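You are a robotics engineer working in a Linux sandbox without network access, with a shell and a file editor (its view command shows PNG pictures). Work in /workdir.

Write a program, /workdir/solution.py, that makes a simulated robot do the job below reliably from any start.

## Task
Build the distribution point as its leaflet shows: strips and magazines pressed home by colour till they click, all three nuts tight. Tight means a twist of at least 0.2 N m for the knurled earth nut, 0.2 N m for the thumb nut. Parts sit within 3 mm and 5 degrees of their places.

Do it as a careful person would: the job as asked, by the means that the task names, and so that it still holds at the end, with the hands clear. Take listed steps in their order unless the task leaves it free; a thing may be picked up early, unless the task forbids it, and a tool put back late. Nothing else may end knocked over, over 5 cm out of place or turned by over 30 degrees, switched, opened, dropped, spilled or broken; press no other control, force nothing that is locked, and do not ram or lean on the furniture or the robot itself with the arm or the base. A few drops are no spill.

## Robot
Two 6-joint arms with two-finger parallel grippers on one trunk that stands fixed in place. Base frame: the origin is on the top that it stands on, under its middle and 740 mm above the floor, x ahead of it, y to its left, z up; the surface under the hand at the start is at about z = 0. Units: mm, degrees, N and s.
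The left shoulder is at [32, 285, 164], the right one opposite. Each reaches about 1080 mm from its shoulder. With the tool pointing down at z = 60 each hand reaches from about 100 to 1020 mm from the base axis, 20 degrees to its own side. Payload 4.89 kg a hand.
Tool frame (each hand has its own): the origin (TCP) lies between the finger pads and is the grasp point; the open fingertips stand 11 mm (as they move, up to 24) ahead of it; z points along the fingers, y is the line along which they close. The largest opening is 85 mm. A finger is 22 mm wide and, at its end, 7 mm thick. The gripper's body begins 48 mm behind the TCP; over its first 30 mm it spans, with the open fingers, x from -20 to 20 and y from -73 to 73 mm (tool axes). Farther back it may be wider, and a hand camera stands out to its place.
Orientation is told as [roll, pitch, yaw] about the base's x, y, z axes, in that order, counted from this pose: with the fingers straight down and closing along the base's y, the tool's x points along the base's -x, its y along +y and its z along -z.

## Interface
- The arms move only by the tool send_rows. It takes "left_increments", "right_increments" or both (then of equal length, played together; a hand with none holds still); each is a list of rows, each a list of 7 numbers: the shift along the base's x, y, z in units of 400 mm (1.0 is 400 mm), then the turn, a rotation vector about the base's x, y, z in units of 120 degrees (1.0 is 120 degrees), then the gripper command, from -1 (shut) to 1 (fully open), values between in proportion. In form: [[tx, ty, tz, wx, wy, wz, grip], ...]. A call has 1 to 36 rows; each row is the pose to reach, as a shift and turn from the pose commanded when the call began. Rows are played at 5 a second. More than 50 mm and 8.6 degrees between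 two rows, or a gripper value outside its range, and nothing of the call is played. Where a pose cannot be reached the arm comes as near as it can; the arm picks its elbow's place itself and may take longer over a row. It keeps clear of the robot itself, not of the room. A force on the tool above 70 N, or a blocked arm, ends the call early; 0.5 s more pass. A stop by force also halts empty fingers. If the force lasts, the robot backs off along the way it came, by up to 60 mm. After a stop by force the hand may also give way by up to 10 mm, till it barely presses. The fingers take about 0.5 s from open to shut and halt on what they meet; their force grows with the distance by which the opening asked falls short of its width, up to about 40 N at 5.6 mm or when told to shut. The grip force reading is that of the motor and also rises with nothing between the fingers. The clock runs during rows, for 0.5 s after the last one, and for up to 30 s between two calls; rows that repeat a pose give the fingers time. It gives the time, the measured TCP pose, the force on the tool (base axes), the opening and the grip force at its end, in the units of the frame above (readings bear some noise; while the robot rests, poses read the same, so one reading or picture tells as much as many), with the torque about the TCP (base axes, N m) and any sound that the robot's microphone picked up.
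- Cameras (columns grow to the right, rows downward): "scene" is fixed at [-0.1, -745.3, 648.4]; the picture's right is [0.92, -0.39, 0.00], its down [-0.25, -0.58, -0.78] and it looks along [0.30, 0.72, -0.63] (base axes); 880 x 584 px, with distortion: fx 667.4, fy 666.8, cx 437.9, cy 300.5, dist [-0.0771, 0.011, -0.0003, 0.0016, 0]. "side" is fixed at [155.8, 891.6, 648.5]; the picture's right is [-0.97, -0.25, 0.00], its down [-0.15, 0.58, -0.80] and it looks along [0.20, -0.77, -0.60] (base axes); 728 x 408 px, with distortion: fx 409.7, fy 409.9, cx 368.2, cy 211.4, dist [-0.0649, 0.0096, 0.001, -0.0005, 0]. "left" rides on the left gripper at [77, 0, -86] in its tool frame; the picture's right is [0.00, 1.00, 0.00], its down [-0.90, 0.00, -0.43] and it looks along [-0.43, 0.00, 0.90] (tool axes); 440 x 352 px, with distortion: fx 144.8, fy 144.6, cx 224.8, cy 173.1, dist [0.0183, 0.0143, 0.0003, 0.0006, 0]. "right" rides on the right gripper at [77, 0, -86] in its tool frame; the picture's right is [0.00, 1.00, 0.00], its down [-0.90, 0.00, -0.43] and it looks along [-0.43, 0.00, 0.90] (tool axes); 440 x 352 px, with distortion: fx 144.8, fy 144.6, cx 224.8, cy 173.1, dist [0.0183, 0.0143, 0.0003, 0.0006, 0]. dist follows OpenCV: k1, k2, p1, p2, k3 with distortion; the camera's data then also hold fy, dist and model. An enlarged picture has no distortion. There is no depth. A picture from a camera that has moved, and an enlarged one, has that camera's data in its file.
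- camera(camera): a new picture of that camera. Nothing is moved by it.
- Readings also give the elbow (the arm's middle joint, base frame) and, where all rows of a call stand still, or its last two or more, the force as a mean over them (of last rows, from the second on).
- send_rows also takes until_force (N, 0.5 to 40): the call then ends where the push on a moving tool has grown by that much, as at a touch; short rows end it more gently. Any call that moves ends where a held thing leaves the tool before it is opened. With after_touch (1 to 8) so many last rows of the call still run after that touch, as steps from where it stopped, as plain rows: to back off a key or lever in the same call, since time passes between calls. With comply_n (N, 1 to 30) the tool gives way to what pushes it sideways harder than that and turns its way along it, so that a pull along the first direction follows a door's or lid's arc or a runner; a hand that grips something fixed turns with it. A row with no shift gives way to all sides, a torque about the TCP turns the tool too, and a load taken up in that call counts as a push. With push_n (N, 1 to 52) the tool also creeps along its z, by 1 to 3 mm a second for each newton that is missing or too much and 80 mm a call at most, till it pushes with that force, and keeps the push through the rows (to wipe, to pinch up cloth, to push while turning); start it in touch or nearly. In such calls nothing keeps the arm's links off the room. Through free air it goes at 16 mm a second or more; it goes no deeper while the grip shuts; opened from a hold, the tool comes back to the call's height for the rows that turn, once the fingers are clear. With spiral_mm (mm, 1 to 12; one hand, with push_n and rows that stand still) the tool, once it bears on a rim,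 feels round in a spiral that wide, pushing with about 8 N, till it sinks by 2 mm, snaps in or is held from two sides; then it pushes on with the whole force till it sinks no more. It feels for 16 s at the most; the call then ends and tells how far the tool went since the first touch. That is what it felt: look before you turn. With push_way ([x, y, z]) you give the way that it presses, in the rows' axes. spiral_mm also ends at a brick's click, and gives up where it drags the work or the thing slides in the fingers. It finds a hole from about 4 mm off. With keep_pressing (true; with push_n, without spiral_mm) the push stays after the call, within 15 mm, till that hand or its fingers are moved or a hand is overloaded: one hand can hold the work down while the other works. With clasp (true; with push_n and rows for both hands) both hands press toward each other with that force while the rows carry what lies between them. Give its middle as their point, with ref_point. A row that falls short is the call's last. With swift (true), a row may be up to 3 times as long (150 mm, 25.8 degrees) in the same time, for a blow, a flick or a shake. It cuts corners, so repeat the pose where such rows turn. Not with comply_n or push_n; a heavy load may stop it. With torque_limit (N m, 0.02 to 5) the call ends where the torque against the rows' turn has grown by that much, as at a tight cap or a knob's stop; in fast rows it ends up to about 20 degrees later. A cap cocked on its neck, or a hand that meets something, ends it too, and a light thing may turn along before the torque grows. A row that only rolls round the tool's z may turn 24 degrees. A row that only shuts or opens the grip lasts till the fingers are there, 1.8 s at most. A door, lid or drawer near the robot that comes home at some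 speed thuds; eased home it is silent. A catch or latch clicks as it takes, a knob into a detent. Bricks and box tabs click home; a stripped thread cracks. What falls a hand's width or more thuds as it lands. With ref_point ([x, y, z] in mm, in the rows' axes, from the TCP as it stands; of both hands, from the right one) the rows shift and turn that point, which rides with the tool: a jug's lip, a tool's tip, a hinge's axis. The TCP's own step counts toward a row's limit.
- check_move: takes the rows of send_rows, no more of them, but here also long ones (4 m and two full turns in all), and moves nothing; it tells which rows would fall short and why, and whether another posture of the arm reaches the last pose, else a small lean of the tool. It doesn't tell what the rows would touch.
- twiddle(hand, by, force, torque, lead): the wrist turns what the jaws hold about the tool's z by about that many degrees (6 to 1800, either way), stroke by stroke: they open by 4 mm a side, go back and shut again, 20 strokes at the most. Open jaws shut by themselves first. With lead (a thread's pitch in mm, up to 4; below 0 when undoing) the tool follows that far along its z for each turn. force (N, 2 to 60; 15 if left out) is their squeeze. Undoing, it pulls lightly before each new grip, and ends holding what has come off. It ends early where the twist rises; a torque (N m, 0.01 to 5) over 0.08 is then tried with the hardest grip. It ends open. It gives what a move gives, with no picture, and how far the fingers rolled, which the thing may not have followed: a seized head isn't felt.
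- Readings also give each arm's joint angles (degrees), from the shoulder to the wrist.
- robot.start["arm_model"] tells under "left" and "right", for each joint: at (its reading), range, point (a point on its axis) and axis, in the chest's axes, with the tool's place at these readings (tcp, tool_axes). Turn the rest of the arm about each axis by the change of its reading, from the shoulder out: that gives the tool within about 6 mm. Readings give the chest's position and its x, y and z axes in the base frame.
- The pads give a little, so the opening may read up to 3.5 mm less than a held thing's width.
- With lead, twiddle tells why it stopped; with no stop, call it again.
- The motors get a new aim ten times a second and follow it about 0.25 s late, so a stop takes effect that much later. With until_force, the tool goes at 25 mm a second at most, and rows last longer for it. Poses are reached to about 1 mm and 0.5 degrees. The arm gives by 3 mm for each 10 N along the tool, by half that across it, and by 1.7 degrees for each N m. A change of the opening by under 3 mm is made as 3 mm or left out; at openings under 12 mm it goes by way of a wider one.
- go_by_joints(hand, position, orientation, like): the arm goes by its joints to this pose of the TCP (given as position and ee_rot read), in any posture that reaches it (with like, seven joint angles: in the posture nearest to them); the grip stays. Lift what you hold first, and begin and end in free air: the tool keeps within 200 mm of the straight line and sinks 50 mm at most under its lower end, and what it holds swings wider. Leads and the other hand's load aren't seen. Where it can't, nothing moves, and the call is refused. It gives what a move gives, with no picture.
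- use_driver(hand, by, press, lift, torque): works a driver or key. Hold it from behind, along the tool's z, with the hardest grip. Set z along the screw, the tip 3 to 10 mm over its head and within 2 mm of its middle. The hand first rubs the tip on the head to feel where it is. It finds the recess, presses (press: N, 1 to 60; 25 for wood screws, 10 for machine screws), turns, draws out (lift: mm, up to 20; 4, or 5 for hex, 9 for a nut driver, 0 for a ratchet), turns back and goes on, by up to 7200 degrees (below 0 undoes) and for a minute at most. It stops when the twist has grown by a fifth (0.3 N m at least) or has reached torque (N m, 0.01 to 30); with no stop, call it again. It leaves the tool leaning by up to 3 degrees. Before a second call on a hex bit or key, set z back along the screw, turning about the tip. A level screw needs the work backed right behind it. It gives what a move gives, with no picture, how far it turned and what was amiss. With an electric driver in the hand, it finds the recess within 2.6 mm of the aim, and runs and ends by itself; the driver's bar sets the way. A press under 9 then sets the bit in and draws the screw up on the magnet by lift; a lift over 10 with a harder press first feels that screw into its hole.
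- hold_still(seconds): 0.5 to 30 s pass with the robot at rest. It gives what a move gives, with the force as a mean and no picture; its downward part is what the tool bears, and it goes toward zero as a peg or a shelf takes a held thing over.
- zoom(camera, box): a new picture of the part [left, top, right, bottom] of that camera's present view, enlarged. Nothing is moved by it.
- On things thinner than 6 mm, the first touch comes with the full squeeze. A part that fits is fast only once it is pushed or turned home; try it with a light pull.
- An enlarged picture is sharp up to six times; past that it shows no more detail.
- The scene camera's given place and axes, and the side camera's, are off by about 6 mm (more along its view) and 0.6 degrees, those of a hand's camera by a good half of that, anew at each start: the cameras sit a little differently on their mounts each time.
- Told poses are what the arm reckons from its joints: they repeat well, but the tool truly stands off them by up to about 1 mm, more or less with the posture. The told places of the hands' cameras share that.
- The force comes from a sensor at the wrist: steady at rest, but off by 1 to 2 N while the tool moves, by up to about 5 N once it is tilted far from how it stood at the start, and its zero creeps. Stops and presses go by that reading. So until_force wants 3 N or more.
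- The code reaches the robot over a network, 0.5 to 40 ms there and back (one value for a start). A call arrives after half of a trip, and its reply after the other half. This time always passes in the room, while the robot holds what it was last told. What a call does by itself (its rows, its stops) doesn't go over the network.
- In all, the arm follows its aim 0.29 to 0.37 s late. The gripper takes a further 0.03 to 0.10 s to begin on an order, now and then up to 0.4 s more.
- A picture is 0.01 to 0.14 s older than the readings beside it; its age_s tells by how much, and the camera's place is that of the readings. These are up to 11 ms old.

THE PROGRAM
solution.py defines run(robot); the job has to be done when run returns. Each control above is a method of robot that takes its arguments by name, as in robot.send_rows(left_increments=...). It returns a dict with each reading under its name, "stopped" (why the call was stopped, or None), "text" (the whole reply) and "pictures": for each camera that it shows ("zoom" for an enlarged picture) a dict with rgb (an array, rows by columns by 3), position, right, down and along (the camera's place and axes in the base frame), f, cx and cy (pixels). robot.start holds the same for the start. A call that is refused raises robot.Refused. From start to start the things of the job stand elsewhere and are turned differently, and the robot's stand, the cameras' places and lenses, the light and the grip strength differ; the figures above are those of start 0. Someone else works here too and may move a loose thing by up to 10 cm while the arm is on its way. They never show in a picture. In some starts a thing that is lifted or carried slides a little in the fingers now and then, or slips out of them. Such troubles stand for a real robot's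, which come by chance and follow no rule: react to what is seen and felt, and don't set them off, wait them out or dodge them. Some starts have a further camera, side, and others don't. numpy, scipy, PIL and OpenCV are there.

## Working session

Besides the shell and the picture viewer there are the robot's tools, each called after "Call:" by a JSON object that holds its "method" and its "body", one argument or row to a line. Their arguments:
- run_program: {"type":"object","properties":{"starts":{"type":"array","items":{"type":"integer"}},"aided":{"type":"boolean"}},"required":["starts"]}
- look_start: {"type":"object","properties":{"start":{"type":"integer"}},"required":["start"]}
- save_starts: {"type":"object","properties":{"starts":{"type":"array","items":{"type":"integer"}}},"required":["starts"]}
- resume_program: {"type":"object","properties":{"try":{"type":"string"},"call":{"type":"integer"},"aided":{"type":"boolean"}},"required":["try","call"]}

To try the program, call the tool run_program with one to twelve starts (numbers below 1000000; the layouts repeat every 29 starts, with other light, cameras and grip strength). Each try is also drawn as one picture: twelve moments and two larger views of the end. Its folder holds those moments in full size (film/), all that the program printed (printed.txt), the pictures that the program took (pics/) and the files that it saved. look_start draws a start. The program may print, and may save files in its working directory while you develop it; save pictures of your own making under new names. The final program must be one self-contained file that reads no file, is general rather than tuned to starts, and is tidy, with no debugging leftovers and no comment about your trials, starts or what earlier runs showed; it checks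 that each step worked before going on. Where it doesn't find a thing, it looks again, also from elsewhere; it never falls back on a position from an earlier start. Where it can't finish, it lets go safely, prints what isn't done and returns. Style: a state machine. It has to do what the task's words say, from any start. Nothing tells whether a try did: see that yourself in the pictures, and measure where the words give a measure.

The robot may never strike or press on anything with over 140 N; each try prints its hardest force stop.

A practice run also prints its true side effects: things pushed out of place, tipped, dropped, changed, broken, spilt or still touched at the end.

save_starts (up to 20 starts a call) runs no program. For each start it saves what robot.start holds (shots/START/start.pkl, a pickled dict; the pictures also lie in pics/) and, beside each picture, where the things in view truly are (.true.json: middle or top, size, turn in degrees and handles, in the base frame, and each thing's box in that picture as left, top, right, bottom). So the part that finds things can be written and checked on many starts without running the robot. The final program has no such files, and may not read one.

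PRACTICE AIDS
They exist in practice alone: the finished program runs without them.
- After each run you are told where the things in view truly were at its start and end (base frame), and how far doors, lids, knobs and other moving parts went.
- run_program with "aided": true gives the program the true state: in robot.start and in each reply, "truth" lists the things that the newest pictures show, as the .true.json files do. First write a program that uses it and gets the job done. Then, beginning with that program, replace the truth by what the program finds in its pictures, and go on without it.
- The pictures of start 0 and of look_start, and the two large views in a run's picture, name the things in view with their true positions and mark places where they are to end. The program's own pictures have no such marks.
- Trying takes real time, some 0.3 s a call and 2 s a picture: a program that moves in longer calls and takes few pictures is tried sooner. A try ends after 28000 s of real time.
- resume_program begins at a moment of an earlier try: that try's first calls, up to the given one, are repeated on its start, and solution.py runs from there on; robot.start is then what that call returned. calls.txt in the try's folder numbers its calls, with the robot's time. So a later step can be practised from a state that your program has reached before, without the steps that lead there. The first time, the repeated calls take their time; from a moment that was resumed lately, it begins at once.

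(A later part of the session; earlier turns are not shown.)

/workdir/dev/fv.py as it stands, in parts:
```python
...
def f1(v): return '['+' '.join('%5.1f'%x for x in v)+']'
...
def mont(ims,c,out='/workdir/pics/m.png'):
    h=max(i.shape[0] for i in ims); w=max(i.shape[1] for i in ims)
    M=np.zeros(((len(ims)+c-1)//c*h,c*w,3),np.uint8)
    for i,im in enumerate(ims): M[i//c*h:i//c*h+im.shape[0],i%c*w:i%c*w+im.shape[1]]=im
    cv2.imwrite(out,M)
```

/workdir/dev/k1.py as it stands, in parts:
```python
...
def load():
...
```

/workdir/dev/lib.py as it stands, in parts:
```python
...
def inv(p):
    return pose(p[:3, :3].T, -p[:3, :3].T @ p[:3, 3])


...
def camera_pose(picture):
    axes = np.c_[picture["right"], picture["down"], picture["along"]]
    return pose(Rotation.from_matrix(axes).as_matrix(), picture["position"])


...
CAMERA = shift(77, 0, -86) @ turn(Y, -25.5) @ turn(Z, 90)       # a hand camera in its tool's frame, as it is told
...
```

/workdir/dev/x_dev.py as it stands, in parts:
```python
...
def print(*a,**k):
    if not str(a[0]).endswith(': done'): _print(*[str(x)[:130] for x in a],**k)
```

```bash
cd /workdir/runs/032_start115; head -16 printed.txt; wc -l calls.txt; sed -n '385,470p' calls.txt | awk '{printf "%s %s %s | ", $1,$2,$4}'; echo; tail -24 calls.txt | awk '{printf "%s %s %s | ", $1,$2,$4}'; echo; ls film; cd /workdir/dev; python3 - <<'E'
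from fv import *
import json,glob,os
for f in sorted(glob.glob('/workdir/runs/032_start115/pics/*_zoom.json'),key=lambda f:int(os.path.basename(f).split('_')[0]))[-22:]:
    j=json.load(open(f)); T=camera_pose(j)@inv(CAMERA); print(os.path.basename(f),f1(T[:3,3]),'z',T[:3,2].round(2),'x',T[:3,0].round(2),round(j['f']))
E
```

```text
earth bar: done
earth nut: done
first grommet: done
second grommet: done
green strip: done
orange strip: done
blue strip: done
green magazine: done
orange magazine: it slipped out of the fingers
orange magazine: it is not seen in the other hand
orange magazine: it is not seen in the other hand
orange magazine: it is not seen in the other hand
orange magazine: the left arm did not get through: it fell short
orange magazine: the left arm did not get through: it fell short
orange magazine: the left arm did not get through: it fell short
orange magazine: the left arm did not get through: it fell short
555 calls.txt
385 586.6 zoom | 386 587.2 zoom | 387 587.4 zoom | 388 587.9 check_move | 389 590.1 send_rows | 390 590.1 zoom | 391 591.3 check_move | 392 592.7 send_rows | 393 596.3 send_rows | 394 596.3 zoom | 395 597.5 send_rows | 396 599.1 send_rows | 397 599.1 zoom | 398 600.8 send_rows | 399 600.8 zoom | 400 601.9 check_move | 401 608.1 send_rows | 402 608.1 zoom | 403 608.4 check_move | 404 611.8 send_rows | 405 611.8 zoom | 406 613.0 hold_still | 407 616.2 send_rows | 408 617.6 send_rows | 409 617.9 check_move | 410 620.9 send_rows | 411 620.9 check_move | 412 622.5 send_rows | 413 622.5 zoom | 414 622.8 check_move | 415 626.4 send_rows | 416 626.4 zoom | 417 627.6 hold_still | 418 630.8 send_rows | 419 632.2 send_rows | 420 632.5 check_move | 421 635.7 send_rows | 422 635.7 check_move | 423 636.9 send_rows | 424 636.9 zoom | 425 637.2 check_move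 | 426 642.6 send_rows | 427 644.8 send_rows | 428 644.8 zoom | 429 646.0 hold_still | 430 649.2 send_rows | 431 650.2 send_rows | 432 651.2 hold_still | 433 652.4 send_rows | 434 653.2 send_rows | 435 654.2 hold_still | 436 655.4 send_rows | 437 656.2 send_rows | 438 657.2 hold_still | 439 658.4 send_rows | 440 659.2 send_rows | 441 660.2 hold_still | 442 661.4 send_rows | 443 662.2 send_rows | 444 663.2 hold_still | 445 664.4 send_rows | 446 665.2 send_rows | 447 666.2 hold_still | 448 667.4 send_rows | 449 668.2 send_rows | 450 669.2 hold_still | 451 670.4 send_rows | 452 671.2 send_rows | 453 672.2 hold_still | 454 673.4 send_rows | 455 674.2 send_rows | 456 675.2 hold_still | 457 676.4 send_rows | 458 677.2 send_rows | 459 678.2 hold_still | 460 679.4 send_rows | 461 680.2 send_rows | 462 681.2 hold_still | 463 682.4 send_rows | 464 683.2 send_rows | 465 684.2 hold_still | 466 685.4 send_rows | 467 686.2 send_rows | 468 687.2 hold_still | 469 688.4 send_rows | 470 689.2 send_rows | 
532 751.4 send_rows | 533 752.2 send_rows | 534 753.2 hold_still | 535 754.4 send_rows | 536 755.2 send_rows | 537 756.2 hold_still | 538 757.4 send_rows | 539 758.2 send_rows | 540 759.2 hold_still | 541 760.4 send_rows | 542 761.2 send_rows | 543 761.4 check_move | 544 767.1 send_rows | 545 768.1 send_rows | 546 768.2 check_move | 547 773.4 send_rows | 548 773.4 check_move | 549 778.4 send_rows | 550 779.4 send_rows | 551 782.4 send_rows | 552 783.2 send_rows | 553 783.2 check_move | 554 791.0 send_rows | 555 793.4 send_rows | 
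00_0s.png
01_23s.png
02_45s.png
03_63s.png
04_91s.png
05_176s.png
06_296s.png
07_369s.png
08_458s.png
09_535s.png
10_664s.png
11_793s.png
393_zoom.json [301.8 -32.8 142.2] z [-0.01 -0.   -1.  ] x [-1.    0.01  0.01] 186
394_zoom.json [301.8 -32.8 142.1] z [-0.01 -0.   -1.  ] x [-1.    0.01  0.01] 424
400_zoom.json [260.3 -280.8  97.3] z [-0. -0. -1.] x [-0.38 -0.92  0.01] 354
404_zoom.json [259.4 -279.8  26.7] z [ 0.  0. -1.] x [-0.38 -0.92 -0.  ] 261
407_zoom.json [259.1 -278.3  25.8] z [-0. -0. -1.] x [-0.38 -0.92  0.  ] 224
409_zoom.json [259.0 -278.8  95.8] z [-0. -0. -1.] x [-0.38 -0.92  0.  ] 224
417_zoom.json [391.9 -162.3 300.7] z [ 0.  0. -1.] x [-1. -0. -0.] 241
418_zoom.json [391.9 -162.4 300.8] z [ 0.  0. -1.] x [-1. -0. -0.] 653
419_zoom.json [391.9 -162.5 300.8] z [ 0.  0. -1.] x [-1. -0. -0.] 701
420_zoom.json [391.9 -162.5 300.8] z [ 0.  0. -1.] x [-1. -0. -0.] 774
421_zoom.json [391.9 -162.5 300.8] z [ 0.  0. -1.] x [-1. -0. -0.] 860
422_zoom.json [391.9 -162.5 300.8] z [ 0.  0. -1.] x [-1. -0. -0.] 860
425_zoom.json [359.3 -246.0  97.1] z [ 0. -0. -1.] x [-0.98  0.18 -0.  ] 367
430_zoom.json [358.5 -245.2  27.7] z [-0.01  0.   -1.  ] x [-0.99  0.17  0.01] 275
433_zoom.json [357.9 -245.5  27.8] z [ 0.01  0.01 -1.  ] x [-0.99  0.17 -0.01] 238
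435_zoom.json [357.7 -245.7  97.3] z [ 0.01  0.01 -1.  ] x [-0.99  0.17 -0.01] 238
438_zoom.json [267.4  -0.8 351.5] z [ 0.79  0.43 -0.43] x [ 0.61 -0.56  0.56] 383
441_zoom.json [313.0  71.6 400.7] z [ 0.   -0.7  -0.71] x [-1. -0.  0.] 474
449_zoom.json [196.9   0.3 272.8] z [ 0.79  0.42 -0.44] x [ 0.61 -0.56  0.56] 383
452_zoom.json [243.7  72.9 321.2] z [ 0.   -0.71 -0.7 ] x [-1.  0. -0.] 474
461_zoom.json [197.0  -1.3 271.5] z [ 0.79  0.44 -0.43] x [ 0.61 -0.55  0.56] 383
465_zoom.json [241.9  70.9 320.7] z [ 0.01 -0.71 -0.71] x [1.   0.01 0.  ] 425
```

View /workdir/runs/032_start115/film.png

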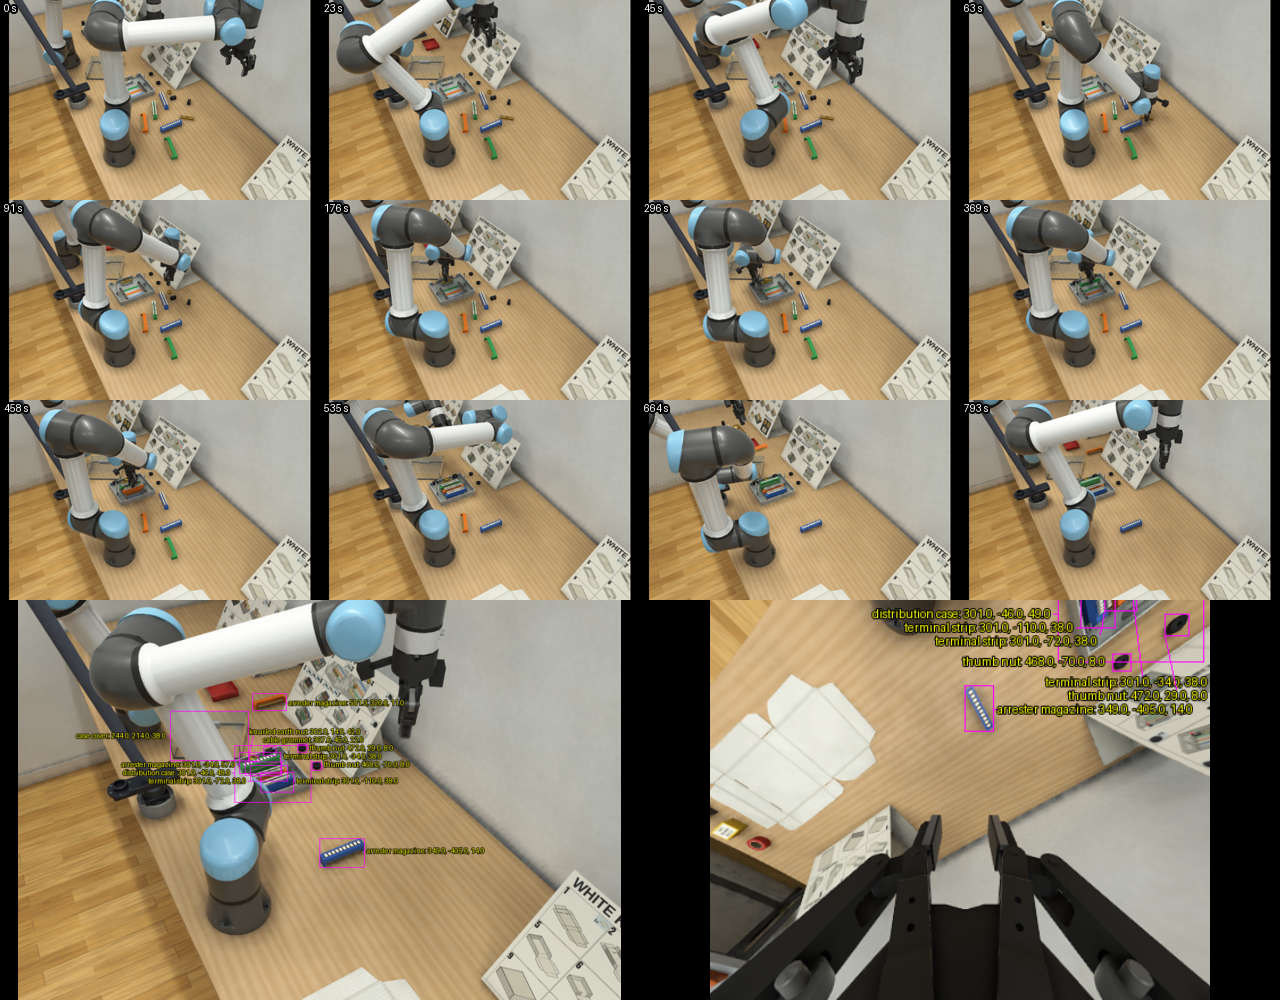

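```bash
cd /workdir/dev; python3 - <<'E'
from fv import *
d='/workdir/runs/032_start115/pics/'; ims=[]
for n in (425,430,433,435,438,441,449,452,465):
    im=cv2.imread(d+f'{n}_zoom.png'); cv2.putText(im,str(n),(2,14),0,0.5,(0,255,255),1); ims.append(im)
mont(ims,3,'/tmp/g.png')
E
grep -n -i "hand\b" /workdir/runs/032_start113/printed.txt
```

```text
8:green magazine: it is not seen in the other hand
```

View /tmp/g.png

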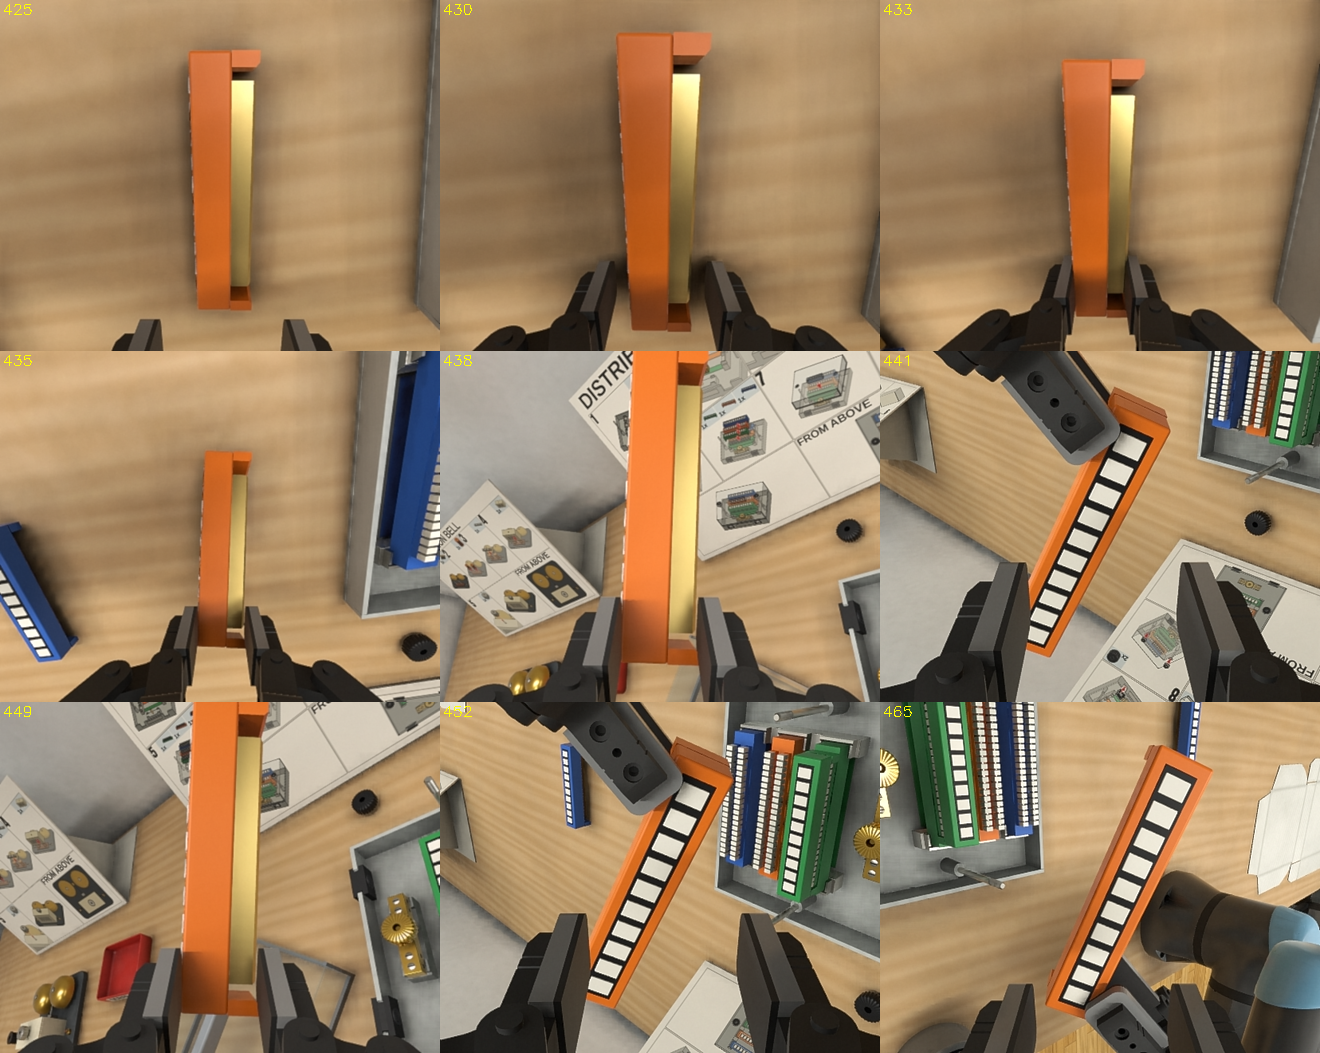

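```bash
cd /workdir; cmp solution.py dev/final_v1.py && echo same; wc -l solution.py dev/*.py; ls runs | tail -20
```

```text
same
  2192 solution.py
   240 dev/a_geom.py
   232 dev/b_things.py
    65 dev/base.py
     8 dev/build.py
   269 dev/c_vision.py
   253 dev/d_arm.py
    22 dev/dv.py
   105 dev/e1.py
     6 dev/e2.py
     8 dev/e3.py
   201 dev/e4.py
    65 dev/e5.py
   471 dev/e_room.py
     4 dev/ed.py
   281 dev/f_eyes.py
  2192 dev/final_v1.py
    29 dev/fv.py
   446 dev/g_job.py
    30 dev/k1.py
    43 dev/k2.py
     7 dev/k3.py
  2192 dev/lib.py
    16 dev/m1.py
    13 dev/m10.py
    18 dev/m2.py
    16 dev/m3.py
    29 dev/m4.py
    21 dev/m5.py
    19 dev/m6.py
    44 dev/m7.py
    21 dev/m8.py
    18 dev/m9.py
   109 dev/meas.py
     8 dev/mkrun.py
     8 dev/mont.py
     7 dev/ovm.py
    43 dev/p1.py
    63 dev/p2.py
    47 dev/p3.py
    10 dev/p4.py
    12 dev/p5.py
    56 dev/q1.py
    14 dev/q10.py
    13 dev/q2.py
    15 dev/q3.py
    15 dev/q4.py
    12 dev/q5.py
    12 dev/q6.py
    10 dev/q7.py
    13 dev/q8.py
    10 dev/q9.py
    18 dev/r1.py
    16 dev/r2.py
    11 dev/r3.py
    19 dev/r4.py
    11 dev/sl.py
    10 dev/t1.py
    17 dev/t10.py
    12 dev/t11.py
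    21 dev/t12.py
    14 dev/t13.py
    18 dev/t14.py
    16 dev/t15.py
    10 dev/t2.py
    22 dev/t3.py
     9 dev/t4.py
     4 dev/t5.py
    17 dev/t6.py
     7 dev/t7.py
     9 dev/t8.py
    20 dev/t9.py
    19 dev/x1.py
    25 dev/x2.py
    12 dev/x3.py
    15 dev/x4.py
    22 dev/x5.py
    36 dev/x6.py
    22 dev/x7.py
    28 dev/x8.py
    55 dev/x_common.py
   126 dev/x_dev.py
    31 dev/x_probe.py
     3 dev/x_run.py
 10728 total
029_start36
029_start37
029_start38
029_start39
029_start40
029_start41
029_start42
029_start43
030_start102
030_start104
030_start105
030_start108
031_start109
031_start110
031_start111
031_start112
032_start113
032_start115
032_start116
032_start118
```

```bash
cd /workdir/dev; cat g_job.py
```

```text
# --------------------------------------------------------------------------------------------------- job

TORQUE = 0.3                    # N m, for every nut
PITCH = 1.0                     # of the threads
TOUCH = 6.0                     # a force that tells of a touch
HOME = 2.0                      # how far over its seat a part may read when it is home
PATIENCE = 750.0                # seconds that one part may take before the job is given up


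class Job:
    """The state machine: each state is a method that does one step, checks it, and returns the next state."""

    def __init__(self, robot):
        self.robot, self.room = robot, Room(robot)
        self.eyes, self.case = Eyes(robot, self.room), self.room.case
        self.arm, self.part = self.room.arms[0], self.room.parts[0]
        self.way, self.yaw = None, 0.0          # how the part is gripped, and which way round it goes in
        self.setbacks = collections.Counter()   # with the present part: in all, with its hold, by arm, by way, by the case
        self.begun = self.clock()               # when its turn came
        self.bumped = False                     # the last setback was an unforeseen touch

    def run(self):
        state = self.begin
        while state not in (self.give_up, self.finish):
            try:
                state = state()
            except Exception as trouble:        # whatever it was, the hands first go back into free air
                print(f"{self.part.name}: {trouble}")
                self.note_setback()
                state, self.bumped = self.recover, isinstance(trouble, Bump)
            if state in (self.choose, self.approach, self.carry, self.recover) and self.is_hopeless():
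                state = self.give_up
        while state:
            state = state()

    def clock(self):
        return max(arm.reply["time_s"] for arm in self.room.arms)

    def is_hopeless(self):
        return self.setbacks["all"] > 40 or not self.part.seated and self.clock() - self.begun > PATIENCE

    def note_setback(self):
        self.setbacks.update(["all", "hold"])
        if self.way:
            self.setbacks.update([self.arm, self.way[:2], (self.arm, "yaw", self.yaw)])

    # what to do next

    def begin(self):
        """Raises both hands over everything."""
        for arm in self.room.arms:
            arm.slide(shift(z=max(0.0, 420 - arm.at[2, 3])) @ arm.at, FULL_OPENING, step=45)
        return self.choose

    def choose(self):
        """Goes on with the first part that is not done, from where it is."""
        part = next((part for part in self.room.parts if not part.done), None)
        if part is None:
            return self.finish
        if part is not self.part:
            self.part, self.way, self.setbacks, self.begun = part, None, collections.Counter(), self.clock()
            self.room.barred.clear()
        if self.case.pose is None:
            return self.find
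        if part.seated:
            return self.check
        if self.arm.part:
            return self.carry if part.can_go_in(self.arm.hold) else self.hand_over if part.kind.snaps else self.put_down
        if part.pose is None:
            return self.find
        return self.approach if self.setbacks["case"] > 2 or self.room.is_roomy(part) else self.shift_case

    def find(self):
        """Looks where the missing thing was last, then over the whole table, then closer and from other sides."""
        missing = self.case if self.case.pose is None else self.part
        rounds = [[((245, y), 480, 0) for y in (-100, -350, 150, 400, -600, -850)]]
        rounds += [[((x, y), 330, yaw)] for y in (-100, -350, 150, -600, 400, -850) for x, yaw in ((120, 90), (420, -90))]
        if missing.last_place is not None:
            self.room.doubt_round(missing.last_place)
            yaws = 135 * (self.setbacks["all"] - 1 + np.arange(3))
            rounds[:0] = [[(missing.last_place, height, yaw)] for height, yaw in zip((300, 240, 240), yaws)]
        for stations in rounds:
            for spot, height, yaw in stations:
                arm = self.room.sought() and self.visit(spot, height, yaw)
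                if arm:
                    self.eyes.scan(arm, missing)
            if missing.pose is not None:
                return self.choose
        print(f"the {missing.name} was not found")
        return self.give_up

    def visit(self, spot, height, yaw):
        """Takes a camera over the spot; gives its arm, or None if neither gets there."""
        for arm, tool in self.room.vantages(spot, height, yaw)[:3]:
            with contextlib.suppress(Trouble):
                self.room.make_way(arm, [tool])
                self.room.travel(arm, tool, None if arm.part else FULL_OPENING)
                if not arm.calibrated:
                    self.eyes.calibrate(arm)
                return arm
        return None

    # picking up

    def grip_pose(self):
        return self.part.pose @ self.way.grip

    def approach(self):
        """Takes a hand over the part and measures it from there."""
        part = self.part
        self.way = self.room.best_pick(part, part.pose, self.arm, self.setbacks)
        if self.way is None:
            return self.drag
        arm = self.arm = self.way.arm
        tool = self.grip_pose()
        hover = tool @ shift(z=-HOVER)
        self.room.make_way(arm, [tool, hover])
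        self.ready_camera(arm)
        self.room.travel(arm, hover, self.way.opening)
        self.eyes.measure_lying(arm, part, 12, faces=True)
        if np.greater(gap(tool, self.grip_pose()), (7, 10)).any():
            return self.approach
        self.room.require(arm, [self.grip_pose()])
        return self.grip

    def drag(self):
        """Draws a part that the fingers cannot get round into the open."""
        drag = self.room.best_drag(self.part, self.setbacks["all"])
        if drag is None:
            self.part.lose(self.part.pose)
            raise Trouble("no way to grip or shift it was found")
        self.draw(self.part, *drag)
        return self.choose

    def shift_case(self):
        """Draws the case a little aside, where it stands so near the robot that no hand has room at the seat."""
        drag = self.room.best_shift()
        self.setbacks["case"] += 1 if drag else 3
        if drag:
            self.draw(self.case, *drag)
        return self.choose

    def draw(self, thing, arm, tool, way):
        """Draws the thing that way with the shut fingertips, if it lies where it was thought to."""
        self.arm, planned = arm, thing.pose
        self.room.make_way(arm, [tool, pose(at=way) @ tool, shift(z=HOVER) @ tool])
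        self.ready_camera(arm)
        self.room.travel(arm, shift(z=HOVER) @ tool, 0)
        self.eyes.measure_lying(arm, thing, 12, faces=thing is self.part)
        if np.greater(gap(planned, thing.pose), (3, 6)).any():
            return
        arm.engaged = True
        arm.slide(shift(z=HOVER / 2) @ tool)
        if not arm.feel((0, 0, -HOVER / 2 - 12), TOUCH):
            raise Trouble("the fingertips did not touch it")
        start = arm.at
        if thing is self.case:
            arm.slide(shift(z=3) @ start)
            arm.feel(way, 4 * TOUCH)
        else:
            arm.send(arm.line(pose(at=way) @ start, 6), push_n=TOUCH)
        thing.pose = shift(*0.9 * (arm.at - start)[:2, 3]) @ thing.pose
        thing.last_place = apply(thing.pose, thing.middle)[:2]
        self.withdraw(arm, 0)
        self.note_setback()
        self.eyes.measure_lying(arm, thing, 12, faces=thing is self.part)

    def ready_camera(self, arm):
        """Calibrates the arm's camera if the survey did not."""
        for park in PARKS:
            if not arm.calibrated:
                self.room.travel(arm, arm.tool_pose(park), FULL_OPENING)
                self.eyes.calibrate(arm)

    def grip(self):
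        """Feels down round the part, looks once more, shuts the fingers and lifts it."""
        arm, part = self.arm, self.part
        arm.engaged = True
        arm.slide(self.grip_pose() @ shift(z=-HOVER * 0.6))
        self.reach_in(arm, self.grip_pose())
        self.eyes.measure_lying(arm, part, 4.5)
        arm.send([self.grip_pose()] * 2, until_force=TOUCH)
        flat = self.room.lies_flat(part)
        self.take(arm, part.pose)
        if part.is_over(self.case.pose, arm.at @ arm.hold):
            self.yaw = heading(inv(self.case.pose) @ arm.at @ arm.hold)
            return self.press
        if flat:
            arm.slide(shift(z=lift_of(part)) @ arm.at)
        elif arm.feel((0, 0, HOVER + 10), (1.3 if part.kind.snaps else 3) * TOUCH):
            raise Trouble("it is caught under something")
        arm.engaged = False
        self.eyes.measure_hold(arm)
        return self.choose

    def reach_in(self, arm, tool):
        if arm.feel(tool[:3, 3] - arm.at[:3, 3], TOUCH):
            raise Bump("the open fingers met something")
        if gap(arm.at, tool)[0] > 3:
            raise Trouble("the hand did not get to it")

    def take(self, arm, at):
        """Shuts the fingers on the part, which has that pose."""
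        hold = self.part.squared(inv(arm.at) @ at)
        arm.set_fingers(0)
        if abs(arm.opening - self.part.width(hold)) > 4:
            raise Trouble(f"the fingers shut to {arm.opening} mm, which is not its width")
        arm.part, arm.hold = self.part, hold
        self.part.pose, self.setbacks["hold"] = None, 0
        self.eyes.learn_hold(arm)

    def hand_over(self):
        """Passes a long part that is not held by its top to the other hand, which takes it a quarter turn nearer to that."""
        giver, part = self.arm, self.part
        taker, meetings = self.room.other(giver), self.room.meetings(giver)
        if not meetings:
            self.note_setback()
            return self.put_down
        _, given, grip = meetings[self.setbacks["all"] % len(meetings)]
        self.room.make_way(giver, [given])
        self.ready_camera(taker)
        self.room.travel(giver, given)
        self.eyes.measure_hold(giver)
        self.room.travel(taker, giver.at @ giver.hold @ grip @ shift(z=-HOVER), part.width(inv(grip)) + 20)
        taker.engaged = True
        taker.slide(self.eyes.measure_offered(taker) @ grip @ shift(z=-HOVER * 0.6))
        self.reach_in(taker, self.eyes.measure_offered(taker) @ grip)
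        self.take(taker, self.eyes.measure_offered(taker))
        self.arm, giver.part = taker, None
        giver.engaged, taker.engaged = True, False
        self.withdraw(giver, 18)
        self.eyes.measure_hold(taker)
        return self.choose

    def put_down(self):
        """Takes the part over a free spot of the table, as nearly upright as its hold allows, to be gripped anew."""
        arm = self.arm
        tool = self.room.best_spot(arm, self.setbacks["all"]) @ inv(arm.hold)
        hover = shift(z=lift_of(self.part)) @ tool
        self.room.make_way(arm, [tool, hover])
        self.room.travel(arm, hover)
        self.room.require(arm, [tool])
        return self.let_go

    def let_go(self):
        """Lowers the part till it touches, and opens the fingers."""
        arm, part = self.arm, self.part
        arm.engaged = True
        arm.feel((0, 0, -apply(arm.at @ arm.hold, part.hull[:, :3])[:, 2].min() - 12), TOUCH)
        arm.part, part.pose = None, self.room.settled(part, arm.at @ arm.hold)
        self.withdraw(arm, 10)
        return self.choose

    def withdraw(self, arm, extra):
        """Opens the fingers by so much more and draws the empty hand back."""
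        if extra:
            arm.set_fingers(arm.opening + extra)
        arm.feel(-arm.at[:3, 2] * HOVER * 0.5, 2 * TOUCH)
        arm.slide(arm.at @ shift(z=-HOVER * 0.5))
        arm.engaged = False

    # fitting

    def seat_pose(self):
        """The tool's pose with the held part at its seat."""
        return self.case.pose @ self.part.seat @ turn(Z, self.yaw) @ inv(self.arm.hold)

    def height(self):
        """How far over its seat the held part is."""
        return self.arm.at[2, 3] - self.seat_pose()[2, 3]

    def carry(self):
        """Takes the part high over its seat, and measures the case and the hold from there."""
        arm, part = self.arm, self.part
        options = self.room.seat_options(arm, part, arm.hold)
        if not options or self.setbacks["hold"] > 2:
            self.note_setback()
            return self.put_down
        self.yaw = max((merit - 4 * self.setbacks[arm, "yaw", yaw], yaw) for merit, yaw in options)[1]
        tool = self.seat_pose()
        hover = self.room.hover_over(arm, tool, part, arm.hold)[0]
        self.room.make_way(arm, [tool, hover])
        self.room.travel(arm, hover)
        self.eyes.measure_lying(arm, self.case, 9)
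        self.eyes.measure_hold(arm)
        if np.greater(gap(tool, self.seat_pose()), (7, 5)).any():
            return self.carry
        self.room.require(arm, [step[0] for step in fitting_poses(part, shift(z=-3) @ self.seat_pose(), arm.hold)])
        return self.line_up

    def line_up(self):
        """Lowers the part till it hangs just over the case, and lines it up there by sight."""
        arm, over = self.arm, shift(z=self.part.kind.entry + GAUGE)
        if np.linalg.norm((arm.at - self.seat_pose())[:2, 3]) > 20:
            self.room.travel(arm, over @ self.seat_pose())
        arm.engaged = True
        arm.slide(shift(z=max(0.0, self.height() - over[2, 3]) / 2) @ over @ self.seat_pose())
        arm.slide(over @ self.seat_pose())
        for _ in range(4):
            self.eyes.measure_hold(arm)
            self.eyes.measure_seat(arm)
            distance, angle = gap(arm.at, over @ self.seat_pose())
            arm.slide(over @ self.seat_pose())
            if distance < 1.0 and angle < 0.7:
                return self.press
        raise Trouble("it could not be lined up")

    def press(self):
        """Feels the part down into its seat, and presses it home."""
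        arm, kind = self.arm, self.part.kind
        from_above = self.height() > kind.entry
        sounds = self.sink(TOUCH)
        if self.height() > kind.inside:
            sounds += self.sink(2 * TOUCH)
        if self.height() > kind.inside:
            sounds += arm.send([arm.at] * 2, push_n=10, spiral_mm=3, push_way=[0, 0, -1])["text"]
        if self.height() > kind.inside:
            raise Trouble(f"it stays {self.height():.1f} mm over its seat")
        if kind is NUT:
            return self.turn_over if from_above and self.height() < HOME / 2 else self.tighten
        sounds += self.sink(kind.push)
        if kind.snaps and "snap" not in sounds:
            sounds += self.sink(kind.push + 6)
        if kind.snaps:
            home = self.height() < 2 * HOME if "snap" in sounds else self.height() < HOME and arm.feel((0, 0, 5), TOUCH, 1)
        else:
            home = abs(self.height()) < 2 * HOME
        if not home:
            raise Trouble(f"it did not go home, and is {self.height():.1f} mm over its seat")
        return self.release

    def sink(self, force):
        """Lowers the part till it meets the force; gives the reply's text, which tells of sounds."""
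        self.arm.feel((0, 0, -self.height() - 4 - 0.35 * force), force)
        return self.arm.reply["text"]

    def turn_over(self):
        """A nut that sinks to its seat without meeting the thread is on its head, unless it has slid in the fingers."""
        arm = self.arm
        self.eyes.measure_hold(arm)
        if self.height() > HOME / 2:
            return self.tighten
        arm.hold = self.part.rolled(arm.hold, 180)
        raise Trouble("it does not meet the thread this way up")

    def tighten(self):
        """Runs the nut down its thread till the twist reaches the torque."""
        arm, part = self.arm, self.part
        held_at, hold = arm.at @ arm.hold, inv(part.grip(Z))
        self.yaw = heading(inv(self.case.pose) @ arm.at @ hold)
        start = pose(self.case.pose[:3, :3], held_at[:3, 3]) @ turn(Z, self.yaw) @ inv(hold)
        if np.greater(gap(arm.at, start), (1.5, 2.0)).any():
            arm.set_fingers(arm.opening + 12)
            arm.swing(start)
        arm.part, arm.hold, part.seated = None, hold, True
        for _ in range(4):
            stopped = arm.twiddle(by=1080, force=15, torque=TORQUE, lead=PITCH)["stopped"]
            if stopped or self.height() < -5:
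                break
            arm.swing(shift(z=arm.at[2, 3] - start[2, 3]) @ start)
        part.tight = "torque asked" in (stopped or "")
        if not part.tight:
            raise Trouble(f"it did not get tight: {stopped or 'it turns on and on'}")
        self.withdraw(arm, 0)
        return self.check

    def release(self):
        arm, part = self.arm, self.part
        arm.part, part.seated = None, True
        self.withdraw(arm, 3.4 if part.kind is MAGAZINE else 8)
        return self.choose

    def check(self):
        """Looks whether the part sits at its seat now that the hand has let go."""
        arm, part = self.arm, self.part
        if np.linalg.norm((arm.at - self.case.pose @ part.seat)[:3, 3]) > 220:
            arm = self.visit((self.case.pose @ part.seat)[:2, 3], 200, 0) or arm
        self.eyes.measure_lying(arm, self.case, 9)
        seat, at = self.case.pose @ part.seat, self.eyes.measure_seated(arm, part)
        if at is None:
            part.seated = False
            part.lose(seat)
            raise Trouble("it is not at its seat")
        distance, angle = gap(seat, at)
        if distance > 2.8 or angle > 4 or part.kind is NUT and not part.tight:
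            part.seated, part.pose = False, at
            raise Trouble(f"it sits {distance:.1f} mm and {angle:.1f} degrees off its seat")
        part.done = True
        self.case.take_in(part)
        print(f"{part.name}: done")
        return self.choose

    # ending

    def recover(self):
        """Finds out what the hands hold, and takes them back into free air."""
        reply = self.robot.hold_still(seconds=0.5)
        for arm in self.room.arms:
            arm.read(reply)
            arm.at = arm.measured
            if arm.part and arm.opening < arm.part.width(arm.hold) - 6:
                arm.part.lose(arm.at @ arm.hold)
                arm.part = None
        for arm in self.room.arms:
            if arm.engaged and not arm.part:
                self.withdraw(arm, 8 if arm.grip == -1 else 0)
            elif arm.engaged and arm.feel((0, 0, 40), (2 if arm.part.kind is COVER else 1) * TOUCH):
                return self.release     # it is fast, and a harder pull would lift the case
            arm.engaged = False
        return self.look_round if self.bumped and self.case.pose is not None else self.choose

    def look_round(self):
        """Looks from above at the place of an unforeseen touch, where someone may have put the case or a part."""
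        place = self.arm.at[:2, 3]
        self.room.doubt_round(place)
        arm = self.visit(place, 330, 135 * self.setbacks["all"])
        if arm:
            self.eyes.scan(arm, self.part)
            if math.dist(place, self.case.pose[:2, 3]) < STRAY + 50:
                self.eyes.measure_lying(arm, self.case, 9)
        return self.choose

    def give_up(self):
        """Sets down what is held, and tells what is not done."""
        print("not done:", ", ".join(part.name for part in self.room.parts if not part.done))
            if self.recover() == self.release:
                self.release()
        for step in (self.put_down, self.let_go):
                if self.arm.part:
                    step()
        return self.finish

    def finish(self):
        """Takes the hands clear."""
        for arm in self.room.arms:
                if arm.at[2, 3] < 250:
                    self.room.travel(arm, arm.tool_pose(PARKS[0]))


def run(robot):
    Job(robot).run()
```

```bash
cd /workdir/dev; cat d_arm.py; cat ../runs/032_start115/printed.txt | uniq -c; ls ../runs/032_start115; nproc
```

```text
# -------------------------------------------------------------------------------------------------- arms

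TOOL_DOWN = pose(np.diag([-1.0, 1.0, -1.0]))
CAMERA = shift(77, 0, -86) @ turn(Y, -25.5) @ turn(Z, 90)       # a hand camera in its tool's frame, as it is told
FULL_OPENING = 85.3
MAX_ROWS = 36


class Trouble(Exception):
    """A step did not work out; the state machine decides what to do about it."""


class Bump(Trouble):
    """A hand or an arm met something that was not known to be there."""


def fingertip(opening):
    """How far the fingertips stand ahead of the TCP at this opening."""
    return math.sqrt(57.5 ** 2 - (opening / 2 - 5.7) ** 2) - 33.0


@functools.lru_cache
def hand_balls(opening):
    """Balls (x, y, z, radius) in the tool frame that cover the hand; the fingers are given as points."""
    tip, half = fingertip(opening), opening / 2
    finger = [(x, half + y, tip - z, 0) for x in (-11, 0, 11) for y in (0, 7) for z in (0, 9, 18, 28)]
    finger += [(x, half + 13.5, tip - z, 0) for x in (-7, 7) for z in (11, 20, 30)]
    finger += [(0, half + 7, tip - 42, 13), (0, half + 22, tip - 50, 11), (0, half / 2 + 42, tip / 2 - 58, 11),
               (0, 59, -80, 13), (9, half * 0.7 + 8, tip - 62, 11), (-9, half * 0.7 + 8, tip - 62, 11), (0, 22, -80, 21)]
    body = [(0, 0, -68, 20), (0, 0, -115, 41), (0, 0, -145, 41), (84, 0, -104, 24), (55, 0, -118, 12),
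            (-44, 0, -104, 20), (-44, 0, -122, 20)]
    return np.array(finger + [(x, -y, z, r) for x, y, z, r in finger] + body, float)


@functools.lru_cache
def hand_solid(opening):
    """What the hand hides from its own camera, in the tool frame."""
    tip, half = fingertip(opening), opening / 2
    return Solid(mirrored([(-11, 11, half, half + 7, tip - 38, tip, "~"), (-8, 8, half + 6, half + 14, tip - 38, tip - 8, "~"),
                           (-19, 19, half - 2, half + 36, -90, tip - 40, "~"), (-15, 15, half, half + 16, -90, tip - 35, "~")],
                          y=True) + [(-20, 20, -73, 73, -90, -57, "~")])


def chain(start, end, radius, count):
    return np.c_[np.linspace(start, end, count), np.full(count, radius)]


def moved(balls, by):
    return np.c_[apply(by, balls[:, :3]), balls[:, 3]]


def ball_gap(a, b):
    return (np.linalg.norm(a[:, None, :3] - b[:, :3], axis=2) - a[:, 3:] - b[:, 3]).min()


TRUNK = np.vstack([chain((0, 0, 10), (0, 0, 40), 42, 3), chain((-75, 0, 80), (0, 0, 80), 22, 5),
                   chain((-7, 0, 100), (-180, 0, 800), 20, 24)])


class Arm:
    """One arm: its kinematics, its readings and its moves.

    A stance is (azimuth, reach, height, pitch, bend, roll): the wrist's centre in cylinder coordinates about
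    the arm's column, and the three wrist angles. The right arm is treated as the left one's mirror image.
    """

    def __init__(self, robot, side):
        self.robot, self.side = robot, side
        self.mirror = np.array([1.0, 1.0 if side == "left" else -1.0, 1.0])
        model = robot.start["arm_model"][side]
        column, shoulder, _, elbow, wrist1, wrist2, wrist3 = np.array(model["point"]) * self.mirror
        across = np.array(model["axis"][1]) * self.mirror * self.mirror[1]
        self.column = column + np.array(robot.start["chest position"]) * self.mirror
        self.upper = np.linalg.norm(np.cross(elbow - shoulder, across))
        self.fore = np.linalg.norm(wrist1 - elbow)
        self.sideways = abs((wrist2 - column) @ across)
        self.knuckle = abs((wrist3 - wrist2) @ model["axis"][5] if side == "left" else
                           (wrist3 - wrist2) * self.mirror @ model["axis"][5])
        self.tool = np.linalg.norm(np.array(model["tcp"]) * self.mirror - wrist3) + self.knuckle
        self.lens = robot.start["pictures"][side]
        self.offsets = [np.zeros(3)]            # from the tool as it is read to the tool as pictures tell it
        self.read(robot.start)
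        self.at = self.measured                 # where the tool stands when nothing pushes it
        self.grip = 1.0
        self.mount, self.calibrated = np.eye(4), False      # how the camera truly sits against what is told of it
        self.part, self.hold = None, None       # what the fingers hold, and its pose in the tool frame
        self.looks = None                       # its solid with the edges that it showed when it was gripped
        self.engaged = False                    # the hand is among things, and has to back out before it travels

    # kinematics

    def stance(self, tool):
        x_axis, z_axis, at = (tool[:3, k] * self.mirror for k in (0, 2, 3))
        centre = at - self.tool * z_axis - self.column
        reach = math.sqrt(max(centre[0] ** 2 + centre[1] ** 2 - self.sideways ** 2, 0.0))
        azimuth = math.atan2(centre[1], centre[0]) + math.atan2(self.sideways, reach)
        out = np.array([math.cos(azimuth), math.sin(azimuth), 0.0])
        across = np.array([-out[1], out[0], 0.0])
        knuckle = unit(np.cross(z_axis, across))
        angles = (math.atan2(knuckle @ out, knuckle[2]), math.acos(np.clip(-z_axis @ across, -1, 1)),
                  math.atan2(x_axis @ np.cross(z_axis, knuckle), -x_axis @ knuckle))
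        pitch, bend, roll = np.degrees(angles)
        return np.array([wrap(math.degrees(azimuth)), reach, centre[2], wrap(pitch - 90) + 90, bend, roll])

    def _frame(self, stance):
        azimuth, pitch, bend, roll = np.radians(stance[[0, 3, 4, 5]])
        out = np.array([math.cos(azimuth), math.sin(azimuth), 0.0])
        across = np.array([-out[1], out[0], 0.0])
        knuckle = out * math.sin(pitch) + Z * math.cos(pitch)
        down = out * math.cos(pitch) - Z * math.sin(pitch)
        z_axis = down * math.sin(bend) - across * math.cos(bend)
        x_axis = (down * math.cos(bend) + across * math.sin(bend)) * -math.sin(roll) - knuckle * math.cos(roll)
        centre = self.column + stance[1] * out - self.sideways * across + stance[2] * Z
        return out, across, knuckle, x_axis, z_axis, centre

    def tool_pose(self, stance):
        x_axis, z_axis, centre = (v * self.mirror for v in self._frame(stance)[3:])
        return pose(np.c_[x_axis, np.cross(z_axis, x_axis), z_axis], centre + self.tool * z_axis)

    def _shoulder_and_elbow(self, stance):
        pitch = math.radians(stance[3])
        out, up = stance[1] - self.knuckle * math.sin(pitch), stance[2] - self.knuckle * math.cos(pitch)
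        cosine = (out ** 2 + up ** 2 - self.upper ** 2 - self.fore ** 2) / (2 * self.upper * self.fore)
        elbow = math.acos(np.clip(cosine, -1, 1))
        lead = math.atan2(self.fore * math.sin(elbow), self.upper + self.fore * math.cos(elbow))
        return math.degrees(math.atan2(out, up) - lead), math.degrees(elbow)

    def slack(self, stance):
        """Degrees to the nearest limit of the joints' useful ranges (below 0 beyond it)."""
        shoulder, elbow = self._shoulder_and_elbow(stance)
        wrist = 90 + shoulder + elbow - stance[3]
        return min(160 - abs(stance[0]), shoulder + 78, 105 - shoulder, elbow - 16, 158 - elbow, wrist + 55, 262 - wrist,
                   stance[4] - 22, 158 - stance[4], 169 - abs(stance[5]), stance[1] - 60)

    def links(self, stance):
        """Balls that cover the column with the shoulder and upper arm, the forearm, and the wrist."""
        out, across, knuckle, _, z_axis, centre = self._frame(stance)
        lean = math.radians(self._shoulder_and_elbow(stance)[0])
        shoulder = self.column - 138 * across
        elbow = shoulder + self.upper * (out * math.sin(lean) + Z * math.cos(lean))
        wrist2 = centre - self.knuckle * knuckle
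        wrist1 = wrist2 + 127 * across
        inner = [chain(self.column - 140 * Z, self.column - 100 * Z, 78, 2), chain(self.column - 40 * Z, self.column + 10 * Z, 62, 2),
                 chain(self.column, shoulder - 10 * across, 61, 4),
                 chain(shoulder, elbow, 52, 9), chain(elbow - 10 * across, elbow + 135 * across, 60, 4)]
        fore = [chain(elbow + 131 * across, wrist1, 42, 9)]
        wrist = [chain(wrist1 + 15 * across, wrist2, 43, 4), chain(wrist2 - 18 * knuckle, centre, 43, 4),
                 chain(centre - 18 * z_axis, centre + 75 * z_axis, 43, 3)]
        return [np.vstack(balls) * (*self.mirror, 1) for balls in (inner, fore, wrist)]

    def body(self, tool, opening, part=None, hold=None):
        """Balls that cover the whole arm and its hand, and the part in it if a hold is given."""
        load = [moved(part.hull, tool @ hold)] if part and hold is not None else []
        return np.vstack([*self.links(self.stance(tool)), moved(hand_balls(round(opening)), tool), *load])

    # readings and moves

    def read(self, reply):
        turned = Rotation.from_euler("xyz", reply[self.side + "_ee_rot"], degrees=True).as_matrix()
        self.told = pose(turned, reply[self.side + "_position"]) @ TOOL_DOWN
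        self.measured = self.told @ pose(at=np.median(self.offsets, 0))
        self.opening = reply[self.side + "_width"]
        self.reply = reply
        return reply

    def align(self, picture):
        """Takes the tool's pose from a picture of its camera, and learns how far the readings lie off that."""
        self.at = camera_pose(picture) @ inv(CAMERA)
        self.offsets.append((inv(self.told) @ self.at)[:3, 3])

    def rows(self, path):
        """The path as rows; their rotation vectors run on steadily past half a turn."""
        rows, last = [], np.zeros(3)
        for tool in path:
            turned = rotvec_of(tool @ inv(self.at))
            last = min(turned, turned - 360 * unit(turned), key=lambda option: np.linalg.norm(option - last))
            rows.append([*map(float, (tool[:3, 3] - self.at[:3, 3]) / 400), *map(float, last / 120), self.grip])
        return rows

    def send(self, path, opening=None, **options):
        """Plays one row for each pose of the path; an opening of 0 shuts the fingers with their whole force."""
        if opening is not None:
            self.grip = float(np.clip(2 * opening / FULL_OPENING - 1, -1, 1))
        reply = self.read(self.robot.send_rows(**{self.side + "_increments": self.rows(path)}, **options))
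        distance, angle = gap(path[-1], self.measured)
        arrived = not reply["stopped"] and "push_n" not in options and distance < 2.0 and angle < 1.0
        self.at = path[-1] if arrived else self.measured
        return reply

    def line(self, goal, step=25.0):
        """Poses on the straight way to the goal, starting and ending gently."""
        twist = np.r_[goal[:3, 3] - self.at[:3, 3], rotvec_of(goal @ inv(self.at))]
        count = math.ceil(max(np.linalg.norm(twist[:3]) / step, np.linalg.norm(twist[3:]) / 6, 1e-6))
        shares = (np.arange(count + 1) + 0.5).clip(max=count) / count if count > 1 else [1.0]
        return [pose(from_twist(twist * s)[:3, :3] @ self.at[:3, :3], self.at[:3, 3] + twist[:3] * s) for s in shares]

    def follow(self, path, opening=None):
        """Goes along the path through free air and comes to rest at its end."""
        path = list(path) + [path[-1]]
        while path:
            turns = 120 * np.array(self.rows(path[:MAX_ROWS]))[:, 3:6]
            playable = (np.linalg.norm(np.diff(turns, axis=0), axis=1) < 8.4) & (np.linalg.norm(turns[1:], axis=1) < 170)
            count = 1 + int(np.cumprod(playable).sum())
            reply = self.send(path[:count], opening)
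            distance, angle = gap(path[count - 1], self.measured)
            if "left the tool" in (reply["stopped"] or ""):
                raise Trouble("it slipped out of the fingers")
            if reply["stopped"] or distance > 6 or angle > 3:
                raise Bump(f"the {self.side} arm did not get through: {reply['stopped'] or 'it fell short'}")
            path = path[count:]

    def slide(self, goal, opening=None, step=25.0):
        self.follow(self.line(goal, step), opening)

    def set_fingers(self, opening):
        self.send([self.at], opening)

    def sweep(self, stances, step=42.0):
        """Poses along the stances, spaced as one row may go."""
        stances = np.array(stances)
        fine = np.vstack([np.linspace(a, b, 12, endpoint=False) for a, b in zip(stances, stances[1:])] + [stances[-1]])
        poses = [self.tool_pose(s) for s in fine]
        steps = [gap(a, b) for a, b in zip(poses, poses[1:])]
        length = np.r_[0, np.cumsum([max(distance / step, angle / 7.2, 1e-6) for distance, angle in steps])]
        count = math.ceil(length[-1])
        marks = (np.arange(count + 1) + 0.5).clip(max=count) * length[-1] / count
        return np.array([np.interp(marks, length, column) for column in fine.T]).T

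    def swing(self, goal):
        """Goes a short way to the goal with each joint turning one way only."""
        self.follow([self.tool_pose(stance) for stance in self.sweep([self.stance(self.at), self.stance(goal)])])

    def refusal(self, path):
        """The first pose of the path that the robot finds out of reach or too near itself, or None."""
        path = [path[i] for i in np.linspace(0, len(path) - 1, min(len(path), 30)).round().astype(int)]
        reply = self.robot.check_move(**{self.side + "_increments": self.rows(path)})
        short = re.search(r"would fall short: row (\d+)", reply["text"])
        return path[int(short[1]) - 1] if short else None

    def feel(self, way, force, step=3.0):
        """Shifts the tool by that way until it meets the force; tells whether it did."""
        count = min(MAX_ROWS - 1, math.ceil(np.linalg.norm(way) / step))
        path = [pose(at=np.multiply(way, k / count)) @ self.at for k in range(1, count + 1)]
        stopped = self.send(path + path[-1:], until_force=force)["stopped"]
        if stopped and "force" not in stopped:
            raise Trouble(f"the {self.side} arm was stopped: {stopped}")
        return bool(stopped)

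    def twiddle(self, **options):
        reply = self.read(self.robot.twiddle(hand=self.side, **options))
        self.at, self.grip = self.measured, 2 * self.opening / FULL_OPENING - 1
        return reply
      1 earth bar: done
      1 earth nut: done
      1 first grommet: done
      1 second grommet: done
      1 green strip: done
      1 orange strip: done
      1 blue strip: done
      1 green magazine: done
      1 orange magazine: it slipped out of the fingers
      3 orange magazine: it is not seen in the other hand
     37 orange magazine: the left arm did not get through: it fell short
      1 not done: orange magazine, blue magazine, cover, first thumb nut, second thumb nut
calls.txt
film
film.png
pics
printed.txt
solution.py
2
```

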